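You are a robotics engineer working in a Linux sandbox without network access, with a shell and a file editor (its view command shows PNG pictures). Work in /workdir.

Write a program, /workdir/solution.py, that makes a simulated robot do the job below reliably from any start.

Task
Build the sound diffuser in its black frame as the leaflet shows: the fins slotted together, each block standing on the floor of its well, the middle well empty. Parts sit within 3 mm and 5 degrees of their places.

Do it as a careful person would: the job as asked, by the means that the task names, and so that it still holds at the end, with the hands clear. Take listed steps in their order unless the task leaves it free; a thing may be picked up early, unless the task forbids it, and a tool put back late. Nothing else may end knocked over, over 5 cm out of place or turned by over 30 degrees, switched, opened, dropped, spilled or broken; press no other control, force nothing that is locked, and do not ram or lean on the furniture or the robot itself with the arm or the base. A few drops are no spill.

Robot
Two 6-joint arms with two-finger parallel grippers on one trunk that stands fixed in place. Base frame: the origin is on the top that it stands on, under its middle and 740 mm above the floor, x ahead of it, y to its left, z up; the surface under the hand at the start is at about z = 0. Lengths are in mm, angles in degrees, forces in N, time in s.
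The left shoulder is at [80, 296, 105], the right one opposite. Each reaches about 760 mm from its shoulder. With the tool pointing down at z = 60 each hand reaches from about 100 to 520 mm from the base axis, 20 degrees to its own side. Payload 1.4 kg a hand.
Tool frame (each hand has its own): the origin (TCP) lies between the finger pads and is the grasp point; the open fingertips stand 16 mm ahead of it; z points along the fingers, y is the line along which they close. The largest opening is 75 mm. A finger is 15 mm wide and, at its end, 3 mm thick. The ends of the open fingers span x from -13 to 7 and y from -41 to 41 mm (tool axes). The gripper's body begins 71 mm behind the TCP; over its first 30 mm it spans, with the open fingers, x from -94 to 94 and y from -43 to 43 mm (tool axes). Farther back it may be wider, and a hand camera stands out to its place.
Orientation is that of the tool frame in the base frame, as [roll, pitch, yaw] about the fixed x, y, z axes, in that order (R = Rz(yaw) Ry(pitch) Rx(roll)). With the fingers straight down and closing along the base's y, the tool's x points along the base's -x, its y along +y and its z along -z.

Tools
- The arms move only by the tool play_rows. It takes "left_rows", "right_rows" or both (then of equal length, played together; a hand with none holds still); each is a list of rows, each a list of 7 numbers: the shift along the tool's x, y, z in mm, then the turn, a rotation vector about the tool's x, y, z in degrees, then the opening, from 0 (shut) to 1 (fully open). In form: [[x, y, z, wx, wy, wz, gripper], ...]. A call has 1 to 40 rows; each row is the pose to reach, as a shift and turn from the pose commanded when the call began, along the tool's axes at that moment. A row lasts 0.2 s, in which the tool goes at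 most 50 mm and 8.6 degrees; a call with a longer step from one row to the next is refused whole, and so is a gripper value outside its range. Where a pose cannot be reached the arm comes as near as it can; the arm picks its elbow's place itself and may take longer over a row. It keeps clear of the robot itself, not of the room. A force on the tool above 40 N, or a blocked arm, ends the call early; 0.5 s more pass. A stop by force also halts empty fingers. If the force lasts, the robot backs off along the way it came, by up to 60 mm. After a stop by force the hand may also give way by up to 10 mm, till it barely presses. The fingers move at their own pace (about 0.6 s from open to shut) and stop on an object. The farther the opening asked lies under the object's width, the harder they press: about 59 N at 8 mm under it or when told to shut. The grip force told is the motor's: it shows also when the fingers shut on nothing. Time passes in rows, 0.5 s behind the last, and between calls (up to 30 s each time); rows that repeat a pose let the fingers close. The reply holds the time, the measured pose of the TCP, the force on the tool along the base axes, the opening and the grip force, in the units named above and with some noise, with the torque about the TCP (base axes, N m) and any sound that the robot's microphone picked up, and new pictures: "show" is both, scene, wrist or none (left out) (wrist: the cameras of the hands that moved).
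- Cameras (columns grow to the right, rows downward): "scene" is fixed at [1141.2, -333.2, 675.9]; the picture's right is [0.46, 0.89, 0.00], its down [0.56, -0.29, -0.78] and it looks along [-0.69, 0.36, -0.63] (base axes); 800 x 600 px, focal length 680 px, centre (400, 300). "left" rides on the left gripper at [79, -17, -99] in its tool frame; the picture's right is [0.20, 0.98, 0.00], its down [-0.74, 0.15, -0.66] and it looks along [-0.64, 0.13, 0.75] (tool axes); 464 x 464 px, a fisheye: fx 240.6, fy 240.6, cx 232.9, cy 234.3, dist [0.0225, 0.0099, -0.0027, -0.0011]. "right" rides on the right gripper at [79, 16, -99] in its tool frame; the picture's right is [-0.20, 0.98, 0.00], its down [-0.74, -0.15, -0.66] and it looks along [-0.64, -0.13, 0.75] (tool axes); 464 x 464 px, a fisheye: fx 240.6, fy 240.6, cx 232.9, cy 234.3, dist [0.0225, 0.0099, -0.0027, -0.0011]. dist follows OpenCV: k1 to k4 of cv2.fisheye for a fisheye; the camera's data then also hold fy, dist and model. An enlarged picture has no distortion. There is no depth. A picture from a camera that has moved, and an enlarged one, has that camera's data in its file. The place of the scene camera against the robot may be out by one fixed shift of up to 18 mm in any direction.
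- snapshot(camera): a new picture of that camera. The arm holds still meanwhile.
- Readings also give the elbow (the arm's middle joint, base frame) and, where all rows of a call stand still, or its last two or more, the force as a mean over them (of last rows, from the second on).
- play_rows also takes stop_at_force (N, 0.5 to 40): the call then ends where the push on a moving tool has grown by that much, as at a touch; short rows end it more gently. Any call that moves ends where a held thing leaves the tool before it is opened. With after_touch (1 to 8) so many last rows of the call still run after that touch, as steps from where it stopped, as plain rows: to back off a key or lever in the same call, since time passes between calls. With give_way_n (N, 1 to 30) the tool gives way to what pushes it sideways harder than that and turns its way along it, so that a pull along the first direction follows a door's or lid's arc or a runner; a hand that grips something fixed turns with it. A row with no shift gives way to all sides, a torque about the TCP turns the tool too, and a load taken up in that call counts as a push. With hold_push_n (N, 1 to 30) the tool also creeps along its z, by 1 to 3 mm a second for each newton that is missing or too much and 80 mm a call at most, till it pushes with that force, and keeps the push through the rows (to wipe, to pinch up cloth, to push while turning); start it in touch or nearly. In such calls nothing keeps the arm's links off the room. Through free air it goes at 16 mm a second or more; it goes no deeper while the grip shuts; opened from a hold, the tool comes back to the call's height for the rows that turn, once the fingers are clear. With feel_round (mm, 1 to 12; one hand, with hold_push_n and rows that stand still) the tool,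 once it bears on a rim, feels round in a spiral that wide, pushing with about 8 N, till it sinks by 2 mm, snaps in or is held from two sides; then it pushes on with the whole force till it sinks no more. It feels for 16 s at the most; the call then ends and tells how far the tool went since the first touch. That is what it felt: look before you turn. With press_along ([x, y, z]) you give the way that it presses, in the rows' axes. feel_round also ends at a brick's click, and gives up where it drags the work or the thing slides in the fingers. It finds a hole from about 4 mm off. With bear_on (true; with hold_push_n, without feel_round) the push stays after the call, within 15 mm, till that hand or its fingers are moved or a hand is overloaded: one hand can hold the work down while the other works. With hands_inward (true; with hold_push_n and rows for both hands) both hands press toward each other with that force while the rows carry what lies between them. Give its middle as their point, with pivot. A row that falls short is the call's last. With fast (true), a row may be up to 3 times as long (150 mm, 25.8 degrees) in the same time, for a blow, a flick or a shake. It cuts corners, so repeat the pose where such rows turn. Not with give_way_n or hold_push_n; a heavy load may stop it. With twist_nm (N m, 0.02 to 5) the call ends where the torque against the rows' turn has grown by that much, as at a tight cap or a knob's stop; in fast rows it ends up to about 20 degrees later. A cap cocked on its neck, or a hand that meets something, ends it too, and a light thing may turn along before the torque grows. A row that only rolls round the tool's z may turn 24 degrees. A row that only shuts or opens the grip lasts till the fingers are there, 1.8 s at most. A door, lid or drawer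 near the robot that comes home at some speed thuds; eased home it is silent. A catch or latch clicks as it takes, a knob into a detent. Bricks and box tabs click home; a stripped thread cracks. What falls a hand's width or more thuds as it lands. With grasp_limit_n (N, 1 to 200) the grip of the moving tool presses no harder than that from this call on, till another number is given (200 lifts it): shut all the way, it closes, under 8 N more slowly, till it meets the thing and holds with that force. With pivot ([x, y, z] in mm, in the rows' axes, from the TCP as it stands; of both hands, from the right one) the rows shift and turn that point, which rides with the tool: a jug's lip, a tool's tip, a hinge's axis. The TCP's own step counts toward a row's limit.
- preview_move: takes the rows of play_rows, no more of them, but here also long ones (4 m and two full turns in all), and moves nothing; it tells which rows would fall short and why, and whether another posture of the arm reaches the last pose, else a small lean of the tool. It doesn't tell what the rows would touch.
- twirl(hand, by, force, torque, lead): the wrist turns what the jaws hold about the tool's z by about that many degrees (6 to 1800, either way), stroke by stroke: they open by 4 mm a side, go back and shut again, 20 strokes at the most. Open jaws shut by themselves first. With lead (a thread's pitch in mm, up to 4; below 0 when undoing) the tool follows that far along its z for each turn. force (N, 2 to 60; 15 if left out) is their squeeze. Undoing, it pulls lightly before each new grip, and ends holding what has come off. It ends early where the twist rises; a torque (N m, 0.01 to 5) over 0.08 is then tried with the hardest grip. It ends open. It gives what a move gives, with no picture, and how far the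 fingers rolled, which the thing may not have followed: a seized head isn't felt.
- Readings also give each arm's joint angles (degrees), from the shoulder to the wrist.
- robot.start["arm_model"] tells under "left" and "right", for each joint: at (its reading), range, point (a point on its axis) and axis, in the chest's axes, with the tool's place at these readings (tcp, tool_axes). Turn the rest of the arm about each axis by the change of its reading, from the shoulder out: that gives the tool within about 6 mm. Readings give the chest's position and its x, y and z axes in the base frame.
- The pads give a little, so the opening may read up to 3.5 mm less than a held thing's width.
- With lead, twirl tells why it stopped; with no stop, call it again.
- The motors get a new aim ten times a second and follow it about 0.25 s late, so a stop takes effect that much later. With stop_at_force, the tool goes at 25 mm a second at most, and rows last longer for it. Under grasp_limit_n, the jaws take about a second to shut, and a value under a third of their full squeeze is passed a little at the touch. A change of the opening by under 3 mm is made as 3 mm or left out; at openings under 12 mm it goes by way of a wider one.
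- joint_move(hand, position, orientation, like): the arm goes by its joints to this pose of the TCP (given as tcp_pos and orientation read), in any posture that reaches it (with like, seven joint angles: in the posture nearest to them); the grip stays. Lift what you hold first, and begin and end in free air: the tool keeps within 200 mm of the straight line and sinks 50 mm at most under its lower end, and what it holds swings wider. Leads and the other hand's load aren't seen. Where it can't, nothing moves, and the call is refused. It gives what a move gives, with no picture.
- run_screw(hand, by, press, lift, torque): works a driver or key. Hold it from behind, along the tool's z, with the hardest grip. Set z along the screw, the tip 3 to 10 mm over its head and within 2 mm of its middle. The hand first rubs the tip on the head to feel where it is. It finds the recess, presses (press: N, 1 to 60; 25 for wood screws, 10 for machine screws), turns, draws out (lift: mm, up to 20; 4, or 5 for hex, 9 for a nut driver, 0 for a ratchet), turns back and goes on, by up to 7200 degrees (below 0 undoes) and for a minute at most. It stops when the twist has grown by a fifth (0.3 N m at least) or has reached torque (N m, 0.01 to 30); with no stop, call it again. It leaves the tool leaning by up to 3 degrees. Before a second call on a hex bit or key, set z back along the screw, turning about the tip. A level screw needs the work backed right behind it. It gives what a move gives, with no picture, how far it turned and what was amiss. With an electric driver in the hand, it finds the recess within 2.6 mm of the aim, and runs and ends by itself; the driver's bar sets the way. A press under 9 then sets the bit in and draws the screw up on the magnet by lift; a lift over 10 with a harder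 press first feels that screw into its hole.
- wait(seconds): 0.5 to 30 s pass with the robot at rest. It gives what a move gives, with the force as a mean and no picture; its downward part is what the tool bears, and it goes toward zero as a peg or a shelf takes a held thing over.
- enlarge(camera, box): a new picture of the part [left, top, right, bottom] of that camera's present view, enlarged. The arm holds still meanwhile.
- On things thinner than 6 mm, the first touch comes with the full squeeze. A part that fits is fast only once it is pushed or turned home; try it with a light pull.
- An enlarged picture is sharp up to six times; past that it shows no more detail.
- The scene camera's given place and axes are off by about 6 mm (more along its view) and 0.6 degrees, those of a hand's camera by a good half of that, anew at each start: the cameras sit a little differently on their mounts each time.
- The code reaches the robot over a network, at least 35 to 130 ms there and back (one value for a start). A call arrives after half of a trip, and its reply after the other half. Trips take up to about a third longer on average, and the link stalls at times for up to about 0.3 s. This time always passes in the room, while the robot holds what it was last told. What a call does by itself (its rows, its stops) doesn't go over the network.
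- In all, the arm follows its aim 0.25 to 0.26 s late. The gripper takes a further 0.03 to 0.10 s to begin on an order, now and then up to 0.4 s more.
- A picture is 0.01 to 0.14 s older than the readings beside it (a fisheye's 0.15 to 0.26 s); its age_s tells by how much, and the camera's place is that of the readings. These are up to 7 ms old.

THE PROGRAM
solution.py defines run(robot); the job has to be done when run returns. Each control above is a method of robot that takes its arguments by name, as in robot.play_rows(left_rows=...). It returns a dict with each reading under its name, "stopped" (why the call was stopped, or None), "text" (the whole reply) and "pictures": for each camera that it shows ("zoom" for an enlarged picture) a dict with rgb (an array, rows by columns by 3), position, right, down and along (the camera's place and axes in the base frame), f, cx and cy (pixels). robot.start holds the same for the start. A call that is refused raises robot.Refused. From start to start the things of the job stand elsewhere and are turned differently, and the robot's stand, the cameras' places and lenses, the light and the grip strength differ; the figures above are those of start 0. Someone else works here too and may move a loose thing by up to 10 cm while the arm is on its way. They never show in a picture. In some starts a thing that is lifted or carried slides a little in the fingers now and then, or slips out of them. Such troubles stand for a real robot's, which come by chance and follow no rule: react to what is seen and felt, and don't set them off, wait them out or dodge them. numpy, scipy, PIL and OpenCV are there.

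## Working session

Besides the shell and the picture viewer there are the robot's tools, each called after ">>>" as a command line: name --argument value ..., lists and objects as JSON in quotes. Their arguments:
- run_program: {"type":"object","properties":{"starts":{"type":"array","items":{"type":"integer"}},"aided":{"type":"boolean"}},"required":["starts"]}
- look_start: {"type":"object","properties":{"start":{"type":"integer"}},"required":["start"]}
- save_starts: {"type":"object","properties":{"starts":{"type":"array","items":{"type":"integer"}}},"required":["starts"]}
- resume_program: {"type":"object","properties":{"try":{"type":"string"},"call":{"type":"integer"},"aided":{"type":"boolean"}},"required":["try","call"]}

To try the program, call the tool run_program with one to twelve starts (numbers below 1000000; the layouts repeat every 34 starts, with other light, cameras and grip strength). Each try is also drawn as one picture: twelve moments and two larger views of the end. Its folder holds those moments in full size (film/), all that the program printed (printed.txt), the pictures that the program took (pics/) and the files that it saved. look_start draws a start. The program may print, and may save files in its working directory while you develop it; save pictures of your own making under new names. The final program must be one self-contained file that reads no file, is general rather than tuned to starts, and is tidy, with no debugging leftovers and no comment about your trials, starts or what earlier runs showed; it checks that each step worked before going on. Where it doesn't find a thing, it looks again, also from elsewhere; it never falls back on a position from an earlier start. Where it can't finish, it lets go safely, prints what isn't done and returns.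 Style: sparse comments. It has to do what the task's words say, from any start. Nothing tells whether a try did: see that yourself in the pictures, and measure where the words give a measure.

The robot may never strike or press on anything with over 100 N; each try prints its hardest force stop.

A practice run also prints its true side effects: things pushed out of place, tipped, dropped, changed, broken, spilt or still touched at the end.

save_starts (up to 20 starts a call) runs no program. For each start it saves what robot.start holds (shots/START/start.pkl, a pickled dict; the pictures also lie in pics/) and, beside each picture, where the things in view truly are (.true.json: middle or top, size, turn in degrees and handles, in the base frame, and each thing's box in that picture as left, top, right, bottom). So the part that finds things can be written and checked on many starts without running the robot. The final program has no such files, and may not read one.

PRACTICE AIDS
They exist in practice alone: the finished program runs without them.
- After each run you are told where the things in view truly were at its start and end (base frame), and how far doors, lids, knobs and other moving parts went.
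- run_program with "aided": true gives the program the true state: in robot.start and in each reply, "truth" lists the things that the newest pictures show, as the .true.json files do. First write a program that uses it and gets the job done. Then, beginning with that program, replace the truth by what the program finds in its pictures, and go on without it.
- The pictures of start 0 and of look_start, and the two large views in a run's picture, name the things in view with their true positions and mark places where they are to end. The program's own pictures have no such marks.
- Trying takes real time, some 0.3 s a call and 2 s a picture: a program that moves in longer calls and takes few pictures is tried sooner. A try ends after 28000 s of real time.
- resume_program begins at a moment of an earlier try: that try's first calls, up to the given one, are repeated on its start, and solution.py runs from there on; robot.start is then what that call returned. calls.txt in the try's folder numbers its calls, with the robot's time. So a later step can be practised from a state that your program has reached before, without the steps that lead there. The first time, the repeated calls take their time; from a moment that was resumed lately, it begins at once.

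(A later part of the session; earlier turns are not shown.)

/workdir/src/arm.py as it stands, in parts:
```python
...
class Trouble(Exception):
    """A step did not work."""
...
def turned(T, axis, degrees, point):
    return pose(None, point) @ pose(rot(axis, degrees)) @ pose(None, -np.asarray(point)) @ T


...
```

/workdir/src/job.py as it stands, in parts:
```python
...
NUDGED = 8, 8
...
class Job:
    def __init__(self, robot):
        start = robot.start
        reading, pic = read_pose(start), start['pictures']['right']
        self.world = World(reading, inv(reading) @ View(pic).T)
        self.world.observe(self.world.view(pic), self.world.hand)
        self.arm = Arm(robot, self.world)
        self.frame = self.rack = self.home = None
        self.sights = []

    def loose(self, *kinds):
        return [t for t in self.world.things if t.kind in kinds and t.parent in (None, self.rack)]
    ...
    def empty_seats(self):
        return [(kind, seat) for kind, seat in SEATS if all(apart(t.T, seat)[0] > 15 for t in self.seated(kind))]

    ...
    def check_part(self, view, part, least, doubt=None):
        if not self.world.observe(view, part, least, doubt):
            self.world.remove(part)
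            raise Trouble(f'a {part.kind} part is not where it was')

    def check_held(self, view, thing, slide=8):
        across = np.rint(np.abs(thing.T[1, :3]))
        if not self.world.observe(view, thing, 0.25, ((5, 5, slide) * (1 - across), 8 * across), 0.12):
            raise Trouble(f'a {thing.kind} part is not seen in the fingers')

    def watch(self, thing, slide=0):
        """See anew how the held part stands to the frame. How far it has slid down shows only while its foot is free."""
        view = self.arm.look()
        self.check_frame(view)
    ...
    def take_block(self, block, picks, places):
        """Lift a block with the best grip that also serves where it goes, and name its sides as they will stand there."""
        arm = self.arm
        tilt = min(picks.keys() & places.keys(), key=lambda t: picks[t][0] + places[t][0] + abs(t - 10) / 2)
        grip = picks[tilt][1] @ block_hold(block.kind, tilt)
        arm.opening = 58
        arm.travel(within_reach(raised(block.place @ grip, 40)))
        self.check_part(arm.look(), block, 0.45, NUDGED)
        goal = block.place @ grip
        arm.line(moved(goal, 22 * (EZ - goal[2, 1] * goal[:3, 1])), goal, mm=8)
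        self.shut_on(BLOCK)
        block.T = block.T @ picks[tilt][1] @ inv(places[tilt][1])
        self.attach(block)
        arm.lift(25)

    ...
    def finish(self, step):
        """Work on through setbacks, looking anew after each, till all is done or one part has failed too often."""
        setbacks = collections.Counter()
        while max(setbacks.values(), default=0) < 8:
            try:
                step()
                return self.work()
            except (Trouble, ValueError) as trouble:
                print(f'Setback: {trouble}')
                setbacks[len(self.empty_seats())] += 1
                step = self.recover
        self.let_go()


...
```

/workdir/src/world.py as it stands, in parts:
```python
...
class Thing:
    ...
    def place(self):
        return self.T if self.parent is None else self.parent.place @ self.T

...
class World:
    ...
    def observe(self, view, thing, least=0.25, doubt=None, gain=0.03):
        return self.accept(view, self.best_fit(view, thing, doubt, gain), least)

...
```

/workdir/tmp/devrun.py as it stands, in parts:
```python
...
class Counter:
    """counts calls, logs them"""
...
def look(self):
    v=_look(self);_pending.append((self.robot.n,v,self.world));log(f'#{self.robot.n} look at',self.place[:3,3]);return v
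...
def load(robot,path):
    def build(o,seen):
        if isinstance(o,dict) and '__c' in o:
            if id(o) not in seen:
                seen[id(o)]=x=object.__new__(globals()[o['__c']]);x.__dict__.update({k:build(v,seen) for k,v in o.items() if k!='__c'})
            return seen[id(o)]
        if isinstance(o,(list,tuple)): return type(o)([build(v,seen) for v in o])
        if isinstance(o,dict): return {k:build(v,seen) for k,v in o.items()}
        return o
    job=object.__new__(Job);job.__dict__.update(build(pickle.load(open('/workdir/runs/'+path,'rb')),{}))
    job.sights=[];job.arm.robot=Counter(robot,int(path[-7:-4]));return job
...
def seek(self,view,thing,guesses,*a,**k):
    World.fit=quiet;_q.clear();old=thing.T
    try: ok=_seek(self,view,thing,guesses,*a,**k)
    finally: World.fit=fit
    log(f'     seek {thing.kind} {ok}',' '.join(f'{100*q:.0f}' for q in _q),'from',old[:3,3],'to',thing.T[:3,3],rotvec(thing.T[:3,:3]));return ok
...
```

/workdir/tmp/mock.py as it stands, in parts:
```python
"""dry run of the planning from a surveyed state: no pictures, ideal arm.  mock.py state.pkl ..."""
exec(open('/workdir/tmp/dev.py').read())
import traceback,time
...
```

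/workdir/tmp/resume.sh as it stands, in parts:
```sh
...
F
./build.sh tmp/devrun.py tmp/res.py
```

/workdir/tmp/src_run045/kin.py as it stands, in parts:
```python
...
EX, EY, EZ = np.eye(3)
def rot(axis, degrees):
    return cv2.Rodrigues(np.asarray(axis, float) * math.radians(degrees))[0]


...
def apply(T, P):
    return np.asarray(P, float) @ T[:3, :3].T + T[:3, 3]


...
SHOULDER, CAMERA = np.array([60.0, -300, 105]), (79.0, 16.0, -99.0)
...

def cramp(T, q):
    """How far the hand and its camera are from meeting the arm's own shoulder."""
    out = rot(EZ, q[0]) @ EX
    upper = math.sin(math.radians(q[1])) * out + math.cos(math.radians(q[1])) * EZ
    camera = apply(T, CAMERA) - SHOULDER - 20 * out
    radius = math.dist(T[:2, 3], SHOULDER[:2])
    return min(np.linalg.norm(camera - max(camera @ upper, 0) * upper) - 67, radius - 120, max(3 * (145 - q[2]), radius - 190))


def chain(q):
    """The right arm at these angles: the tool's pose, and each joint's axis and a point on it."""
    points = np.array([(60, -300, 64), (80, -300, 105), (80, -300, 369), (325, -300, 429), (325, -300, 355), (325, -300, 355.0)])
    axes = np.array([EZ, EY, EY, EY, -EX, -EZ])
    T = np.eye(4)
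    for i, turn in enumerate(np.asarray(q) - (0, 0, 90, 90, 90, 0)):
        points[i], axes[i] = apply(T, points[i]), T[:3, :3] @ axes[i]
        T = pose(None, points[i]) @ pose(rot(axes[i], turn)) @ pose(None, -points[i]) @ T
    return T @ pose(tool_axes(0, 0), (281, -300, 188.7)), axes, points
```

View /workdir/start0/pics/000_scene.png

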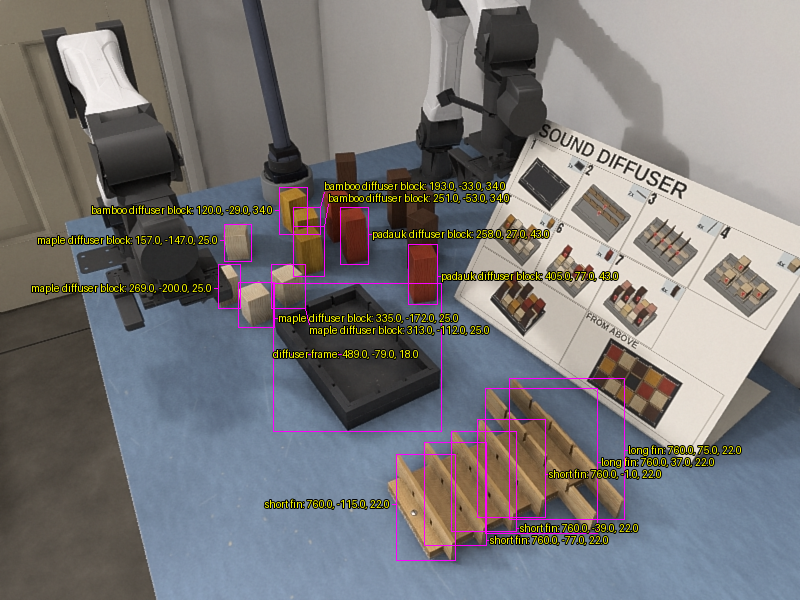

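```bash
cd /workdir && python - <<'E'
import re
p='src/kin.py';s=open(p).read()
old=s[s.index('def cramp'):s.index('def chain')]
new='''def cramp(T, q):
    """How far the hand and its camera are from meeting the arm's own base and shoulder."""
    out = rot(EZ, q[0]) @ EX
    upper = math.sin(math.radians(q[1])) * out + math.cos(math.radians(q[1])) * EZ
    camera = apply(T, CAMERA) - SHOULDER
    from_base = math.hypot(*camera[:2]) - np.interp(camera[2], (-15, 25), (102, 70))
    camera -= 20 * out
    from_upper = np.linalg.norm(camera - max(camera @ upper, 0) * upper) - 67
    radius = math.dist(T[:2, 3], SHOULDER[:2])
    return min(from_base, from_upper, radius - 120, max(3 * (145 - q[2]), radius - 190))


'''
s=s.replace(old,new);open(p,'w').write(s)

p='src/job.py';s=open(p).read()
s=s.replace('''        across = np.rint(np.abs(thing.T[1, :3]))
        if not self.world.observe(view, thing, 0.25, ((5, 5, slide) * (1 - across), 8 * across), 0.12):
            raise Trouble(f'a {thing.kind} part is not seen in the fingers')
''','''        across = np.rint(np.abs(thing.T[1, :3]))
        doubt = (5, 5, slide) * (1 - across), 8 * across
        if not self.world.observe(view, thing, 0.25, doubt, 0.12):
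            swings = [turned(thing.T, EY, degrees, (0, 0, 10)) for degrees in range(-90, 91, 15)]
            swung = self.world.gap > 1.5 and self.world.seek(view, thing, swings, 0.35, doubt)
            raise Trouble(f'a {thing.kind} part ' + ('has swung round in the fingers' if swung else 'is not seen in the fingers'))
''')
s=s.replace('''        self.check_part(arm.look(), block, 0.45, NUDGED)
''','''        self.check_part(arm.look(), block, 0.45 if block.place[2, 3] < 8 and block.place[2, 2] > 0.99 else 0.3, NUDGED)
''')
s=s.replace('''        self.sights = []

    def loose''','''        self.sights, self.setbacks, self.dice = [], collections.Counter(), np.random.default_rng(0)

    def loose''')
s=s.replace('''        tilt = min(picks.keys() & places.keys(), key=lambda t: picks[t][0] + places[t][0] + abs(t - 10) / 2)
''','''        whim = 20 * max(self.setbacks[len(self.empty_seats())] - 1, 0)
        tilt = min(sorted(picks.keys() & places.keys()),
                   key=lambda t: picks[t][0] + places[t][0] + abs(t - 10) / 2 + whim * self.dice.random())
''')
s=s.replace('''        """Lift a block with the best grip that also serves where it goes, and name its sides as they will stand there."""
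''','''        """Lift a block with the best grip that also serves where it goes, and name its sides as they will stand there.

        After repeated setbacks other grips get a chance."""
''')
s=s.replace('''        setbacks = collections.Counter()
        while max(setbacks.values(), default=0) < 8:''','''        while max(self.setbacks.values(), default=0) < 8:''')
s=s.replace("                setbacks[len(self.empty_seats())] += 1","                self.setbacks[len(self.empty_seats())] += 1")
open(p,'w').write(s)
# dev loaders: fill in new attributes
for p in ('tmp/devrun.py','tmp/dev.py'):
    s=open(p).read()
    s=s.replace("job=object.__new__(Job);job.__dict__.update(build(","job=object.__new__(Job);job.setbacks,job.dice=collections.Counter(),np.random.default_rng(0);job.__dict__.update(build(")
    open(p,'w').write(s)
E
cat tmp/mock.py | head -50; cat tmp/smoke.py
```

```text
"""dry run of the planning from a surveyed state: no pictures, ideal arm.  mock.py state.pkl ..."""
exec(open('/workdir/tmp/dev.py').read())
import traceback,time
class Fake:
    Refused=RuntimeError
    def __init__(s,job): s.job=job;s.T=chain(job.arm.aim)[0];s.gap=job.world.gap;s.n=0;s.t=0;s.least=99
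    def reply(s):
        s.n+=1;s.t+=.7
        return dict(right_tcp_pos=s.T[:3,3],right_orientation=Rotation.from_matrix(s.T[:3,:3]).as_euler('xyz',degrees=True),right_finger_gap=s.gap,stopped=None,text='',right_gripper_force=55,right_ft_force=[0,0,0])
    def joint_move(s,**k): return s.reply()
    def play_rows(s,right_rows,**k):
        w=right_rows[-1];s.T=s.T@pose(Rotation.from_rotvec(np.radians(w[3:6])).as_matrix(),w[:3]);s.t+=.2*len(right_rows)
        if w[6]>0: s.gap=w[6]*75
        elif s.gap>1 and s.was>0:
            p=apply(s.job.arm.place,(0,0,10));t=min(s.job.world.things,key=lambda t:room([pose(None,p)],np.zeros((1,4)),[t],False))
            s.gap=3 if t.kind in LENGTH else 11.8 if t.kind=='frame' else 35
        s.was=w[6];return s.reply()
    was=1
World.observe=World.seek=lambda *a,**k:True
Arm.look=lambda s:None;Job.sees_frame=lambda *a:True
def dry(path,verbose=False):
    job=state(path);job.arm.robot=r=Fake(job);job.arm.lead*=0;job.arm.aim=job.world.q.copy();r.T=chain(job.arm.aim)[0];t=time.process_time()
    try:
        job.work();print(path,'ok',r.n,round(r.t),'cpu',round(time.process_time()-t),np.round(apart(job.frame.place,job.home)))
    except Exception as e: print(path,len(job.empty_seats()),repr(e),' '.join(f'{f.name}:{f.lineno}' for f in traceback.extract_tb(e.__traceback__)[-4:]))
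    return job
if __name__=='__main__':
    for p in sys.argv[1:]: dry(p[5:] if p.startswith('runs/') else p)
"""replay the first recorded replies through solution.py to catch name errors"""
import sys,os,pickle,cv2
os.makedirs('/tmp/smoke',exist_ok=True);os.chdir('/tmp/smoke')
R=[]
with open('/workdir/runs/027_start7/replies.pkl','rb') as f:
    while True:
        try: n,name,k,r=pickle.load(f)
        except EOFError: break
        for p in r['pictures'].values(): p['rgb']=cv2.imdecode(p['rgb'],1)
        R.append(r)
class Robot:
    Refused=type('Refused',(Exception,),{});start=R[0];i=0
    def __getattr__(s,name):
        def call(**k):
            s.i+=1
            if s.i>=len(R): print('smoke ok');sys.exit()
            return R[s.i]
        return call
g={};exec(compile(open('/workdir/solution.py').read(),'solution.py','exec'),g);g['run'](Robot())
```

```bash
cd /workdir && sed -i 's/swung = self.world.gap > 1.5 and self.world.seek/swung = self.world.seek/' src/job.py && ./build.sh tmp/devrun.py && python tmp/smoke.py && python tmp/mock.py 038_start121/state009.pkl $(for r in runs/046_start16{2,3,4,5,6,9}; do ls $r/state0*.pkl | head -1; done); tail -3 solution.py; cp -r src tmp/src_run049
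```

```text
smoke ok
038_start121/state009.pkl ok 253 639 cpu 14 [ 1. 13.]
046_start162/state009.pkl ok 261 665 cpu 18 [2. 0.]
046_start163/state009.pkl ok 261 654 cpu 18 [1. 0.]
046_start164/state009.pkl ok 263 669 cpu 19 [0. 9.]
046_start165/state009.pkl ok 271 688 cpu 23 [1. 0.]
046_start166/state009.pkl ok 254 643 cpu 15 [1. 0.]
046_start169/state009.pkl ok 277 705 cpu 27 [2. 0.]
            G=T@side@block_hold(kind,t)
            if G[2,2]<-.3 and easy([G,raised(G,25)]) and room([G],hand_points(56),job.world.others(b))>3: pl[t]=(abs(joints(G)[0][5]),side)
    job.take_block(b,p,pl);job.arm.travel(job.carry(b,T),24);job.arm.grip(60);job.world.remove(b);raise Trouble('dev drop')
```

>>> run_program --starts '[175,176,177,180,181,182,183,184,185,186,187,188]'

```text
start 175: the program ran to its end; ended at 867 s after 403 calls; force stops 0; side effects: none; picture: runs/049_start175/film.png
truly, at the start (base frame, mm): diffuser frame middle [489.0, -33.0, 18.0], turned -2.0 degrees; long fin middle [760.0, 37.0, 22.0], turned 0.0 degrees; long fin middle [760.0, 75.0, 22.0], turned 0.0 degrees; short fin middle [760.0, -115.0, 22.0], turned 0.0 degrees; short fin middle [760.0, -77.0, 22.0], turned 0.0 degrees; short fin middle [760.0, -39.0, 22.0], turned 0.0 degrees; short fin middle [760.0, -1.0, 22.0], turned 0.0 degrees; maple diffuser block middle [430.0, -169.0, 25.0], turned 32.0 degrees; maple diffuser block middle [289.0, -106.0, 25.0], turned 15.0 degrees; maple diffuser block middle [297.0, -236.0, 25.0], turned 35.0 degrees; maple diffuser block middle [329.0, -21.0, 25.0], turned -7.0 degrees; bamboo diffuser block middle [243.0, 50.0, 34.0], turned 19.0 degrees; bamboo diffuser block middle [225.0, -51.0, 34.0], turned -6.0 degrees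; bamboo diffuser block middle [132.0, -155.0, 34.0], turned -23.0 degrees; padauk diffuser block middle [425.0, 129.0, 43.0], turned 4.0 degrees; padauk diffuser block middle [328.0, 41.0, 43.0], turned 17.0 degrees
truly, at the end (base frame, mm): diffuser frame middle [510.0, -38.0, 18.0], turned -7.0 degrees; long fin middle [512.0, -19.0, 35.0], turned -7.0 degrees; long fin middle [508.0, -59.0, 35.0], turned -7.0 degrees; short fin middle [571.0, -46.0, 35.0], turned 83.0 degrees; short fin middle [530.0, -41.0, 35.0], turned 83.0 degrees; short fin middle [490.0, -37.0, 35.0], turned 83.0 degrees; short fin middle [449.0, -32.0, 35.0], turned 84.0 degrees; maple diffuser block middle [591.0, -49.0, 43.0], turned -97.0 degrees; maple diffuser block middle [474.0, 6.0, 43.0], turned -6.0 degrees; maple diffuser block middle [545.0, -84.0, 43.0], turned -7.0 degrees; maple diffuser block middle [464.0, -75.0, 43.0], turned -97.0 degrees; bamboo diffuser block middle [428.0, -30.0, 52.0], turned -6.0 degrees; bamboo diffuser block middle [505.0, -80.0, 52.0], turned -97.0 degrees; bamboo diffuser block middle [555.0, -3.0, 52.0], turned -7.0 degrees; padauk diffuser block middle [596.0, -8.0, 61.0], turned -98.0 degrees; padauk diffuser block middle [433.0, 11.0, 61.0], turned -7.0 degrees
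The diffuser is built.

start 176: the program ran to its end; ended at 825 s after 404 calls; force stops 0; side effects: none; picture: runs/049_start176/film.png
truly, at the start (base frame, mm): diffuser frame middle [495.0, -100.0, 18.0], turned 0.0 degrees; long fin middle [760.0, 37.0, 22.0], turned 0.0 degrees; long fin middle [760.0, 75.0, 22.0], turned 0.0 degrees; short fin middle [760.0, -115.0, 22.0], turned 0.0 degrees; short fin middle [760.0, -77.0, 22.0], turned 0.0 degrees; short fin middle [760.0, -39.0, 22.0], turned 0.0 degrees; short fin middle [760.0, -1.0, 22.0], turned 0.0 degrees; maple diffuser block middle [376.0, -226.0, 25.0], turned 19.0 degrees; maple diffuser block middle [308.0, -120.0, 25.0], turned 1.0 degrees; maple diffuser block middle [248.0, -175.0, 25.0], turned -11.0 degrees; maple diffuser block middle [347.0, -66.0, 25.0], turned -1.0 degrees; bamboo diffuser block middle [255.0, -44.0, 34.0], turned -18.0 degrees; bamboo diffuser block middle [182.0, -47.0, 34.0], turned 6.0 degrees; bamboo diffuser block middle [103.0, 7.0, 34.0], turned -29.0 degrees; padauk diffuser block middle [323.0, 14.0, 43.0], turned 12.0 degrees; padauk diffuser block middle [262.0, 28.0, 43.0], turned -5.0 degrees
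truly, at the end (base frame, mm): diffuser frame middle [498.0, -111.0, 18.0], turned -4.0 degrees; long fin middle [499.0, -91.0, 35.0], turned -4.0 degrees; long fin middle [497.0, -132.0, 35.0], turned -4.0 degrees; short fin middle [559.0, -116.0, 35.0], turned 86.0 degrees; short fin middle [518.0, -113.0, 35.0], turned 86.0 degrees; short fin middle [478.0, -110.0, 35.0], turned 86.0 degrees; short fin middle [437.0, -107.0, 35.0], turned 86.0 degrees; maple diffuser block middle [536.0, -155.0, 43.0], turned -4.0 degrees; maple diffuser block middle [460.0, -67.0, 43.0], turned -4.0 degrees; maple diffuser block middle [580.0, -117.0, 43.0], turned -94.0 degrees; maple diffuser block middle [454.0, -150.0, 43.0], turned -4.0 degrees; bamboo diffuser block middle [416.0, -106.0, 52.0], turned -94.0 degrees; bamboo diffuser block middle [542.0, -73.0, 52.0], turned -94.0 degrees; bamboo diffuser block middle [495.0, -152.0, 52.0], turned -94.0 degrees; padauk diffuser block middle [419.0, -65.0, 61.0], turned -4.0 degrees; padauk diffuser block middle [539.0, -114.0, 61.0], turned -94.0 degrees
The diffuser is built.

start 177: the program ran to its end; ended at 959 s after 474 calls; force stops 0; side effects: none; picture: runs/049_start177/film.png
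truly, at the start (base frame, mm): diffuser frame middle [512.0, -30.0, 18.0], turned 9.0 degrees; long fin middle [760.0, 37.0, 22.0], turned 0.0 degrees; long fin middle [760.0, 75.0, 22.0], turned 0.0 degrees; short fin middle [760.0, -115.0, 22.0], turned 0.0 degrees; short fin middle [760.0, -77.0, 22.0], turned 0.0 degrees; short fin middle [760.0, -39.0, 22.0], turned 0.0 degrees; short fin middle [760.0, -1.0, 22.0], turned 0.0 degrees; maple diffuser block middle [411.0, -215.0, 25.0], turned 32.0 degrees; maple diffuser block middle [297.0, -174.0, 25.0], turned -25.0 degrees; maple diffuser block middle [204.0, -163.0, 25.0], turned -2.0 degrees; maple diffuser block middle [327.0, -75.0, 25.0], turned 4.0 degrees; bamboo diffuser block middle [269.0, -49.0, 34.0], turned 4.0 degrees; bamboo diffuser block middle [181.0, -28.0, 34.0], turned 4.0 degrees; bamboo diffuser block middle [112.0, -80.0, 34.0], turned -34.0 degrees; padauk diffuser block middle [322.0, 60.0, 43.0], turned 13.0 degrees; padauk diffuser block middle [256.0, 90.0, 43.0], turned 13.0 degrees
truly, at the end (base frame, mm): diffuser frame middle [503.0, -46.0, 18.0], turned -5.0 degrees; long fin middle [505.0, -26.0, 35.0], turned -5.0 degrees; long fin middle [501.0, -67.0, 35.0], turned -5.0 degrees; short fin middle [564.0, -52.0, 35.0], turned 85.0 degrees; short fin middle [523.0, -48.0, 35.0], turned 85.0 degrees; short fin middle [483.0, -45.0, 35.0], turned 85.0 degrees; short fin middle [442.0, -41.0, 35.0], turned 85.0 degrees; maple diffuser block middle [585.0, -54.0, 43.0], turned -95.0 degrees; maple diffuser block middle [540.0, -91.0, 43.0], turned -95.0 degrees; maple diffuser block middle [465.0, -2.0, 43.0], turned 176.0 degrees; maple diffuser block middle [459.0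, -84.0, 43.0], turned -5.0 degrees; bamboo diffuser block middle [421.0, -40.0, 52.0], turned -5.0 degrees; bamboo diffuser block middle [500.0, -87.0, 52.0], turned -95.0 degrees; bamboo diffuser block middle [547.0, -9.0, 52.0], turned -95.0 degrees; padauk diffuser block middle [425.0, 1.0, 61.0], turned -5.0 degrees; padauk diffuser block middle [544.0, -50.0, 61.0], turned -95.0 degrees
117 Setback: a fin does not go in
261 Setback: stopped in row 5 (right hand): the held thing left the tool; 
The diffuser is built.

start 180: the program ran to its end; ended at 873 s after 412 calls; force stops 0; side effects: none; picture: runs/049_start180/film.png
truly, at the start (base frame, mm): diffuser frame middle [522.0, -17.0, 18.0], turned 1.0 degrees; long fin middle [760.0, 37.0, 22.0], turned 0.0 degrees; long fin middle [760.0, 75.0, 22.0], turned 0.0 degrees; short fin middle [760.0, -115.0, 22.0], turned 0.0 degrees; short fin middle [760.0, -77.0, 22.0], turned 0.0 degrees; short fin middle [760.0, -39.0, 22.0], turned 0.0 degrees; short fin middle [760.0, -1.0, 22.0], turned 0.0 degrees; maple diffuser block middle [418.0, -200.0, 25.0], turned 4.0 degrees; maple diffuser block middle [338.0, -184.0, 25.0], turned -10.0 degrees; maple diffuser block middle [308.0, -115.0, 25.0], turned 8.0 degrees; maple diffuser block middle [418.0, -135.0, 25.0], turned -18.0 degrees; bamboo diffuser block middle [251.0, -12.0, 34.0], turned 6.0 degrees; bamboo diffuser block middle [194.0, -26.0, 34.0], turned -6.0 degrees; bamboo diffuser block middle [86.0, 16.0, 34.0], turned 27.0 degrees; padauk diffuser block middle [320.0, 21.0, 43.0], turned 8.0 degrees; padauk diffuser block middle [338.0, 88.0, 43.0], turned 3.0 degrees
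truly, at the end (base frame, mm): diffuser frame middle [508.0, -32.0, 18.0], turned -5.0 degrees; long fin middle [510.0, -12.0, 35.0], turned -5.0 degrees; long fin middle [506.0, -53.0, 35.0], turned -5.0 degrees; short fin middle [569.0, -38.0, 35.0], turned 84.0 degrees; short fin middle [528.0, -34.0, 35.0], turned 84.0 degrees; short fin middle [488.0, -30.0, 35.0], turned 85.0 degrees; short fin middle [447.0, -27.0, 35.0], turned 85.0 degrees; maple diffuser block middle [589.0, -40.0, 43.0], turned -95.0 degrees; maple diffuser block middle [471.0, 12.0, 43.0], turned -5.0 degrees; maple diffuser block middle [463.0, -69.0, 43.0], turned -5.0 degrees; maple diffuser block middle [545.0, -77.0, 43.0], turned -5.0 degrees; bamboo diffuser block middle [426.0, -25.0, 52.0], turned -95.0 degrees; bamboo diffuser block middle [553.0, 5.0, 52.0], turned -6.0 degrees; bamboo diffuser block middle [504.0, -73.0, 52.0], turned -95.0 degrees; padauk diffuser block middle [549.0, -36.0, 61.0], turned -5.0 degrees; padauk diffuser block middle [431.0, 16.0, 61.0], turned -5.0 degrees
The diffuser is built.

start 181: the program ran to its end; ended at 894 s after 405 calls; force stops 0; side effects: none; picture: runs/049_start181/film.png
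truly, at the start (base frame, mm): diffuser frame middle [498.0, -49.0, 18.0], turned -18.0 degrees; long fin middle [760.0, 37.0, 22.0], turned 0.0 degrees; long fin middle [760.0, 75.0, 22.0], turned 0.0 degrees; short fin middle [760.0, -115.0, 22.0], turned 0.0 degrees; short fin middle [760.0, -77.0, 22.0], turned 0.0 degrees; short fin middle [760.0, -39.0, 22.0], turned 0.0 degrees; short fin middle [760.0, -1.0, 22.0], turned 0.0 degrees; maple diffuser block middle [315.0, -181.0, 25.0], turned -17.0 degrees; maple diffuser block middle [254.0, -128.0, 25.0], turned -11.0 degrees; maple diffuser block middle [152.0, -17.0, 25.0], turned 31.0 degrees; maple diffuser block middle [331.0, -43.0, 25.0], turned 4.0 degrees; bamboo diffuser block middle [272.0, -38.0, 34.0], turned 10.0 degrees; bamboo diffuser block middle [215.0, 13.0, 34.0], turned 5.0 degrees; bamboo diffuser block middle [130.0, -85.0, 34.0], turned -34.0 degrees; padauk diffuser block middle [331.0, 24.0, 43.0], turned -6.0 degrees; padauk diffuser block middle [267.0, 78.0, 43.0], turned -9.0 degrees
truly, at the end (base frame, mm): diffuser frame middle [527.0, -69.0, 18.0], turned -23.0 degrees; long fin middle [534.0, -51.0, 35.0], turned -23.0 degrees; long fin middle [518.0, -88.0, 35.0], turned -23.0 degrees; short fin middle [583.0, -94.0, 35.0], turned 67.0 degrees; short fin middle [545.0, -78.0, 35.0], turned 67.0 degrees; short fin middle [507.0, -62.0, 35.0], turned 67.0 degrees; short fin middle [470.0, -45.0, 35.0], turned 67.0 degrees; maple diffuser block middle [547.0, -123.0, 43.0], turned -24.0 degrees; maple diffuser block middle [602.0, -103.0, 43.0], turned -114.0 degrees; maple diffuser block middle [505.0, -16.0, 43.0], turned -23.0 degrees; maple diffuser block middle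 [472.0, -91.0, 43.0], turned -23.0 degrees; bamboo diffuser block middle [451.0, -37.0, 52.0], turned -113.0 degrees; bamboo diffuser block middle [510.0, -107.0, 52.0], turned -113.0 degrees; bamboo diffuser block middle [580.0, -48.0, 52.0], turned -114.0 degrees; padauk diffuser block middle [618.0, -65.0, 61.0], turned -113.0 degrees; padauk diffuser block middle [467.0, 0.0, 61.0], turned -113.0 degrees
251 Setback: a bamboo part is not where it was
The diffuser is built.

start 182: the program ran to its end; ended at 828 s after 396 calls; force stops 0; side effects: none; picture: runs/049_start182/film.png
truly, at the start (base frame, mm): diffuser frame middle [516.0, -17.0, 18.0], turned -3.0 degrees; long fin middle [760.0, 37.0, 22.0], turned 0.0 degrees; long fin middle [760.0, 75.0, 22.0], turned 0.0 degrees; short fin middle [760.0, -115.0, 22.0], turned 0.0 degrees; short fin middle [760.0, -77.0, 22.0], turned 0.0 degrees; short fin middle [760.0, -39.0, 22.0], turned 0.0 degrees; short fin middle [760.0, -1.0, 22.0], turned 0.0 degrees; maple diffuser block middle [345.0, -130.0, 25.0], turned -28.0 degrees; maple diffuser block middle [264.0, -160.0, 25.0], turned 15.0 degrees; maple diffuser block middle [276.0, -230.0, 25.0], turned 6.0 degrees; maple diffuser block middle [353.0, -40.0, 25.0], turned 3.0 degrees; bamboo diffuser block middle [274.0, -44.0, 34.0], turned -3.0 degrees; bamboo diffuser block middle [192.0, -31.0, 34.0], turned -37.0 degrees; bamboo diffuser block middle [96.0, -54.0, 34.0], turned -20.0 degrees; padauk diffuser block middle [325.0, 28.0, 43.0], turned -10.0 degrees; padauk diffuser block middle [258.0, 48.0, 43.0], turned 15.0 degrees
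truly, at the end (base frame, mm): diffuser frame middle [514.0, -22.0, 18.0], turned -7.0 degrees; long fin middle [517.0, -2.0, 35.0], turned -7.0 degrees; long fin middle [512.0, -43.0, 35.0], turned -7.0 degrees; short fin middle [575.0, -30.0, 35.0], turned 83.0 degrees; short fin middle [534.0, -25.0, 35.0], turned 83.0 degrees; short fin middle [494.0, -20.0, 35.0], turned 83.0 degrees; short fin middle [453.0, -15.0, 35.0], turned 83.0 degrees; maple diffuser block middle [478.0, 23.0, 43.0], turned -97.0 degrees; maple diffuser block middle [549.0, -68.0, 43.0], turned -7.0 degrees; maple diffuser block middle [596.0, -33.0, 43.0], turned -7.0 degrees; maple diffuser block middle [468.0, -58.0, 43.0], turned -97.0 degrees; bamboo diffuser block middle [433.0, -13.0, 52.0], turned -97.0 degrees; bamboo diffuser block middle [509.0, -63.0, 52.0], turned -97.0 degrees; bamboo diffuser block middle [560.0, 14.0, 52.0], turned -98.0 degrees; padauk diffuser block middle [554.0, -28.0, 61.0], turned -97.0 degrees; padauk diffuser block middle [601.0, 8.0, 61.0], turned -97.0 degrees
333 Setback: stopped in row 2 (right hand): the held thing left the tool; 
The diffuser is built.

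start 183: the program ran to its end; ended at 801 s after 388 calls; force stops 0; side effects: none; picture: runs/049_start183/film.png
truly, at the start (base frame, mm): diffuser frame middle [504.0, -54.0, 18.0], turned -11.0 degrees; long fin middle [760.0, 37.0, 22.0], turned 0.0 degrees; long fin middle [760.0, 75.0, 22.0], turned 0.0 degrees; short fin middle [760.0, -115.0, 22.0], turned 0.0 degrees; short fin middle [760.0, -77.0, 22.0], turned 0.0 degrees; short fin middle [760.0, -39.0, 22.0], turned 0.0 degrees; short fin middle [760.0, -1.0, 22.0], turned 0.0 degrees; maple diffuser block middle [333.0, -147.0, 25.0], turned -11.0 degrees; maple diffuser block middle [327.0, -208.0, 25.0], turned -5.0 degrees; maple diffuser block middle [211.0, -159.0, 25.0], turned -13.0 degrees; maple diffuser block middle [335.0, -61.0, 25.0], turned 5.0 degrees; bamboo diffuser block middle [261.0, -50.0, 34.0], turned 14.0 degrees; bamboo diffuser block middle [185.0, -55.0, 34.0], turned -11.0 degrees; bamboo diffuser block middle [93.0, -118.0, 34.0], turned 40.0 degrees; padauk diffuser block middle [339.0, 24.0, 43.0], turned 9.0 degrees; padauk diffuser block middle [275.0, 41.0, 43.0], turned 2.0 degrees
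truly, at the end (base frame, mm): diffuser frame middle [518.0, -63.0, 18.0], turned -16.0 degrees; long fin middle [524.0, -44.0, 35.0], turned -16.0 degrees; long fin middle [512.0, -83.0, 35.0], turned -16.0 degrees; short fin middle [577.0, -80.0, 35.0], turned 74.0 degrees; short fin middle [538.0, -69.0, 35.0], turned 74.0 degrees; short fin middle [498.0, -58.0, 35.0], turned 74.0 degrees; short fin middle [459.0, -47.0, 35.0], turned 74.0 degrees; maple diffuser block middle [490.0, -13.0, 43.0], turned -16.0 degrees; maple diffuser block middle [546.0, -114.0, 43.0], turned -16.0 degrees; maple diffuser block middle [597.0, -86.0, 43.0], turned -16.0 degrees; maple diffuser block middle [468.0, -92.0, 43.0], turned -16.0 degrees; bamboo diffuser block middle [439.0, -41.0, 52.0], turned -16.0 degrees; bamboo diffuser block middle [507.0, -103.0, 52.0], turned -106.0 degrees; bamboo diffuser block middle [569.0, -35.0, 52.0], turned -16.0 degrees; padauk diffuser block middle [450.0, -2.0, 61.0], turned -16.0 degrees; padauk diffuser block middle [608.0, -47.0, 61.0], turned -106.0 degrees
The diffuser is built.

start 184: the program ran to its end; ended at 907 s after 424 calls; force stops 0; side effects: none; picture: runs/049_start184/film.png
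truly, at the start (base frame, mm): diffuser frame middle [495.0, -33.0, 18.0], turned 2.0 degrees; long fin middle [760.0, 37.0, 22.0], turned 0.0 degrees; long fin middle [760.0, 75.0, 22.0], turned 0.0 degrees; short fin middle [760.0, -115.0, 22.0], turned 0.0 degrees; short fin middle [760.0, -77.0, 22.0], turned 0.0 degrees; short fin middle [760.0, -39.0, 22.0], turned 0.0 degrees; short fin middle [760.0, -1.0, 22.0], turned 0.0 degrees; maple diffuser block middle [399.0, -239.0, 25.0], turned -7.0 degrees; maple diffuser block middle [365.0, -159.0, 25.0], turned 25.0 degrees; maple diffuser block middle [297.0, -107.0, 25.0], turned 8.0 degrees; maple diffuser block middle [333.0, -39.0, 25.0], turned 5.0 degrees; bamboo diffuser block middle [258.0, -52.0, 34.0], turned 4.0 degrees; bamboo diffuser block middle [289.0, -170.0, 34.0], turned -34.0 degrees; bamboo diffuser block middle [109.0, -133.0, 34.0], turned 29.0 degrees; padauk diffuser block middle [338.0, 24.0, 43.0], turned -7.0 degrees; padauk diffuser block middle [252.0, 39.0, 43.0], turned -1.0 degrees
truly, at the end (base frame, mm): diffuser frame middle [511.0, -52.0, 18.0], turned -6.0 degrees; long fin middle [513.0, -31.0, 35.0], turned -6.0 degrees; long fin middle [509.0, -72.0, 35.0], turned -6.0 degrees; short fin middle [572.0, -58.0, 35.0], turned 84.0 degrees; short fin middle [531.0, -54.0, 35.0], turned 84.0 degrees; short fin middle [491.0, -50.0, 35.0], turned 84.0 degrees; short fin middle [450.0, -45.0, 35.0], turned 84.0 degrees; maple diffuser block middle [593.0, -61.0, 43.0], turned -96.0 degrees; maple diffuser block middle [547.0, -97.0, 43.0], turned -6.0 degrees; maple diffuser block middle [474.0, -7.0, 43.0], turned -96.0 degrees; maple diffuser block middle [466.0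, -88.0, 43.0], turned -96.0 degrees; bamboo diffuser block middle [430.0, -43.0, 52.0], turned -96.0 degrees; bamboo diffuser block middle [507.0, -93.0, 52.0], turned -96.0 degrees; bamboo diffuser block middle [556.0, -15.0, 52.0], turned -97.0 degrees; padauk diffuser block middle [434.0, -2.0, 61.0], turned -96.0 degrees; padauk diffuser block middle [552.0, -56.0, 61.0], turned -96.0 degrees
241 Setback: stopped in row 1 (right hand): the held thing left the tool; 
The diffuser is built.

start 185: the program ran to its end; ended at 823 s after 406 calls; force stops 0; side effects: none; picture: runs/049_start185/film.png
truly, at the start (base frame, mm): diffuser frame middle [526.0, -79.0, 18.0], turned 4.0 degrees; long fin middle [760.0, 37.0, 22.0], turned 0.0 degrees; long fin middle [760.0, 75.0, 22.0], turned 0.0 degrees; short fin middle [760.0, -115.0, 22.0], turned 0.0 degrees; short fin middle [760.0, -77.0, 22.0], turned 0.0 degrees; short fin middle [760.0, -39.0, 22.0], turned 0.0 degrees; short fin middle [760.0, -1.0, 22.0], turned 0.0 degrees; maple diffuser block middle [320.0, -157.0, 25.0], turned 20.0 degrees; maple diffuser block middle [389.0, -208.0, 25.0], turned -23.0 degrees; maple diffuser block middle [324.0, -240.0, 25.0], turned -3.0 degrees; maple diffuser block middle [324.0, -81.0, 25.0], turned 6.0 degrees; bamboo diffuser block middle [249.0, -50.0, 34.0], turned 7.0 degrees; bamboo diffuser block middle [194.0, -43.0, 34.0], turned -4.0 degrees; bamboo diffuser block middle [188.0, 80.0, 34.0], turned 7.0 degrees; padauk diffuser block middle [325.0, 21.0, 43.0], turned -5.0 degrees; padauk diffuser block middle [260.0, 27.0, 43.0], turned -4.0 degrees
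truly, at the end (base frame, mm): diffuser frame middle [502.0, -95.0, 18.0], turned -4.0 degrees; long fin middle [503.0, -75.0, 35.0], turned -4.0 degrees; long fin middle [500.0, -116.0, 35.0], turned -4.0 degrees; short fin middle [563.0, -100.0, 35.0], turned 85.0 degrees; short fin middle [522.0, -97.0, 35.0], turned 86.0 degrees; short fin middle [481.0, -94.0, 35.0], turned 86.0 degrees; short fin middle [440.0, -91.0, 35.0], turned 86.0 degrees; maple diffuser block middle [463.0, -52.0, 43.0], turned -4.0 degrees; maple diffuser block middle [583.0, -102.0, 43.0], turned -5.0 degrees; maple diffuser block middle [539.0, -139.0, 43.0], turned -4.0 degrees; maple diffuser block middle [457.0, -133.0, 43.0], turned -4.0 degrees; bamboo diffuser block middle [498.0, -136.0, 52.0], turned -94.0 degrees; bamboo diffuser block middle [545.0, -58.0, 52.0], turned -95.0 degrees; bamboo diffuser block middle [419.0, -90.0, 52.0], turned -4.0 degrees; padauk diffuser block middle [423.0, -49.0, 61.0], turned -94.0 degrees; padauk diffuser block middle [542.0, -99.0, 61.0], turned -94.0 degrees
395 Setback: the frame is not where it was
The diffuser is built.

start 186: the program ran to its end; ended at 849 s after 409 calls; force stops 0; side effects: none; picture: runs/049_start186/film.png
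truly, at the start (base frame, mm): diffuser frame middle [502.0, -71.0, 18.0], turned 9.0 degrees; long fin middle [760.0, 37.0, 22.0], turned 0.0 degrees; long fin middle [760.0, 75.0, 22.0], turned 0.0 degrees; short fin middle [760.0, -115.0, 22.0], turned 0.0 degrees; short fin middle [760.0, -77.0, 22.0], turned 0.0 degrees; short fin middle [760.0, -39.0, 22.0], turned 0.0 degrees; short fin middle [760.0, -1.0, 22.0], turned 0.0 degrees; maple diffuser block middle [367.0, -206.0, 25.0], turned 12.0 degrees; maple diffuser block middle [330.0, -101.0, 25.0], turned 12.0 degrees; maple diffuser block middle [168.0, -88.0, 25.0], turned -29.0 degrees; maple diffuser block middle [338.0, -21.0, 25.0], turned 6.0 degrees; bamboo diffuser block middle [262.0, -25.0, 34.0], turned -10.0 degrees; bamboo diffuser block middle [292.0, -173.0, 34.0], turned 7.0 degrees; bamboo diffuser block middle [102.0, -34.0, 34.0], turned 5.0 degrees; padauk diffuser block middle [384.0, 64.0, 43.0], turned 30.0 degrees; padauk diffuser block middle [255.0, 48.0, 43.0], turned -33.0 degrees
truly, at the end (base frame, mm): diffuser frame middle [507.0, -84.0, 18.0], turned -6.0 degrees; long fin middle [509.0, -64.0, 35.0], turned -6.0 degrees; long fin middle [505.0, -104.0, 35.0], turned -6.0 degrees; short fin middle [568.0, -90.0, 35.0], turned 84.0 degrees; short fin middle [527.0, -86.0, 35.0], turned 84.0 degrees; short fin middle [487.0, -82.0, 35.0], turned 84.0 degrees; short fin middle [446.0, -78.0, 35.0], turned 84.0 degrees; maple diffuser block middle [462.0, -121.0, 43.0], turned -6.0 degrees; maple diffuser block middle [543.0, -129.0, 43.0], turned -6.0 degrees; maple diffuser block middle [589.0, -92.0, 43.0], turned -96.0 degrees; maple diffuser block middle [470.0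, -39.0, 43.0], turned -6.0 degrees; bamboo diffuser block middle [425.0, -76.0, 52.0], turned -96.0 degrees; bamboo diffuser block middle [552.0, -47.0, 52.0], turned -6.0 degrees; bamboo diffuser block middle [503.0, -125.0, 52.0], turned -96.0 degrees; padauk diffuser block middle [430.0, -35.0, 61.0], turned -6.0 degrees; padauk diffuser block middle [548.0, -88.0, 61.0], turned -96.0 degrees
331 Setback: stopped in row 4 (right hand): the held thing left the tool; 
The diffuser is built.

start 187: the program ran to its end; ended at 984 s after 470 calls; force stops 0; side effects: none; picture: runs/049_start187/film.png
truly, at the start (base frame, mm): diffuser frame middle [521.0, -17.0, 18.0], turned 2.0 degrees; long fin middle [760.0, 37.0, 22.0], turned 0.0 degrees; long fin middle [760.0, 75.0, 22.0], turned 0.0 degrees; short fin middle [760.0, -115.0, 22.0], turned 0.0 degrees; short fin middle [760.0, -77.0, 22.0], turned 0.0 degrees; short fin middle [760.0, -39.0, 22.0], turned 0.0 degrees; short fin middle [760.0, -1.0, 22.0], turned 0.0 degrees; maple diffuser block middle [416.0, -201.0, 25.0], turned 13.0 degrees; maple diffuser block middle [324.0, -176.0, 25.0], turned -3.0 degrees; maple diffuser block middle [158.0, -156.0, 25.0], turned 27.0 degrees; maple diffuser block middle [332.0, -20.0, 25.0], turned 32.0 degrees; bamboo diffuser block middle [262.0, -36.0, 34.0], turned 15.0 degrees; bamboo diffuser block middle [201.0, -45.0, 34.0], turned 8.0 degrees; bamboo diffuser block middle [103.0, -73.0, 34.0], turned -20.0 degrees; padauk diffuser block middle [322.0, 54.0, 43.0], turned -20.0 degrees; padauk diffuser block middle [254.0, 31.0, 43.0], turned -1.0 degrees
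truly, at the end (base frame, mm): diffuser frame middle [515.0, -25.0, 18.0], turned -7.0 degrees; long fin middle [517.0, -5.0, 35.0], turned -7.0 degrees; long fin middle [512.0, -46.0, 35.0], turned -7.0 degrees; short fin middle [576.0, -33.0, 35.0], turned 83.0 degrees; short fin middle [535.0, -28.0, 35.0], turned 83.0 degrees; short fin middle [494.0, -23.0, 35.0], turned 83.0 degrees; short fin middle [453.0, -18.0, 35.0], turned 84.0 degrees; maple diffuser block middle [596.0, -35.0, 43.0], turned -7.0 degrees; maple diffuser block middle [478.0, 20.0, 43.0], turned -6.0 degrees; maple diffuser block middle [550.0, -71.0, 43.0], turned -7.0 degrees; maple diffuser block middle [469.0, -62.0, 43.0], turned -7.0 degrees; bamboo diffuser block middle [433.0, -17.0, 52.0], turned -7.0 degrees; bamboo diffuser block middle [509.0, -66.0, 52.0], turned -97.0 degrees; bamboo diffuser block middle [560.0, 11.0, 52.0], turned -97.0 degrees; padauk diffuser block middle [438.0, 24.0, 61.0], turned -97.0 degrees; padauk diffuser block middle [555.0, -31.0, 61.0], turned -97.0 degrees
45 Setback: the frame is not where it was
117 Setback: a fin does not go in
The diffuser is built.

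start 188: the program ran to its end; ended at 851 s after 418 calls; force stops 0; side effects: none; picture: runs/049_start188/film.png
truly, at the start (base frame, mm): diffuser frame middle [502.0, -93.0, 18.0], turned 5.0 degrees; long fin middle [760.0, 37.0, 22.0], turned 0.0 degrees; long fin middle [760.0, 75.0, 22.0], turned 0.0 degrees; short fin middle [760.0, -115.0, 22.0], turned 0.0 degrees; short fin middle [760.0, -77.0, 22.0], turned 0.0 degrees; short fin middle [760.0, -39.0, 22.0], turned 0.0 degrees; short fin middle [760.0, -1.0, 22.0], turned 0.0 degrees; maple diffuser block middle [342.0, -185.0, 25.0], turned -19.0 degrees; maple diffuser block middle [270.0, -188.0, 25.0], turned -27.0 degrees; maple diffuser block middle [144.0, -68.0, 25.0], turned -5.0 degrees; maple diffuser block middle [454.0, 39.0, 25.0], turned 33.0 degrees; bamboo diffuser block middle [262.0, -43.0, 34.0], turned 10.0 degrees; bamboo diffuser block middle [195.0, -169.0, 34.0], turned -26.0 degrees; bamboo diffuser block middle [185.0, 8.0, 34.0], turned -29.0 degrees; padauk diffuser block middle [338.0, 31.0, 43.0], turned -20.0 degrees; padauk diffuser block middle [278.0, 27.0, 43.0], turned -14.0 degrees
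truly, at the end (base frame, mm): diffuser frame middle [502.0, -107.0, 18.0], turned -7.0 degrees; long fin middle [504.0, -87.0, 35.0], turned -7.0 degrees; long fin middle [499.0, -127.0, 35.0], turned -7.0 degrees; short fin middle [563.0, -114.0, 35.0], turned 83.0 degrees; short fin middle [522.0, -109.0, 35.0], turned 83.0 degrees; short fin middle [481.0, -105.0, 35.0], turned 84.0 degrees; short fin middle [441.0, -100.0, 35.0], turned 84.0 degrees; maple diffuser block middle [465.0, -61.0, 43.0], turned -6.0 degrees; maple diffuser block middle [537.0, -152.0, 43.0], turned -97.0 degrees; maple diffuser block middle [583.0, -117.0, 43.0], turned -97.0 degrees; maple diffuser block middle [456.0, -143.0, 43.0], turned -7.0 degrees; bamboo diffuser block middle [497.0, -148.0, 52.0], turned -7.0 degrees; bamboo diffuser block middle [547.0, -71.0, 52.0], turned -7.0 degrees; bamboo diffuser block middle [420.0, -97.0, 52.0], turned -96.0 degrees; padauk diffuser block middle [425.0, -57.0, 61.0], turned -97.0 degrees; padauk diffuser block middle [588.0, -76.0, 61.0], turned -98.0 degrees
178 Setback: a maple part is not where it was
371 Setback: a walnut part is not where it was
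The diffuser is built.
```

```bash
cd /workdir && cat tmp/ends.py; python tmp/ends.py 049; cat tmp/ctx.sh
```

```text
"""ends.py RUN: crops of the last film frame of each start -> tmp/a.jpg"""
import sys,glob,cv2,numpy as np
ims=[]
for d in sorted(glob.glob(f'/workdir/runs/{sys.argv[1]}_start*')):
    im=cv2.imread(sorted(glob.glob(d+'/film/*.png'))[-1])
    c=cv2.resize((255*(im[140:300,245:425]/255.)**.65).astype(np.uint8),None,fx=2,fy=2,interpolation=cv2.INTER_CUBIC)
    cv2.putText(c,d.split('start')[-1],(5,20),0,.6,(0,255,255),2);ims.append(c)
while len(ims)%4: ims.append(0*ims[0])
cv2.imwrite('/workdir/tmp/a.jpg',np.vstack([np.hstack(ims[i:i+4]) for i in range(0,len(ims),4)]))
#!/bin/bash
# ctx.sh run [n]: n log lines before each trouble
grep -v "^ *File\|^    [a-z~^]\|^  *[~^]\|^$\|^Trace\|^During" /workdir/runs/$1/log.txt | grep -B${2:-8} "!!!" | cut -c1-170 | sed 's/  */ /g'
```

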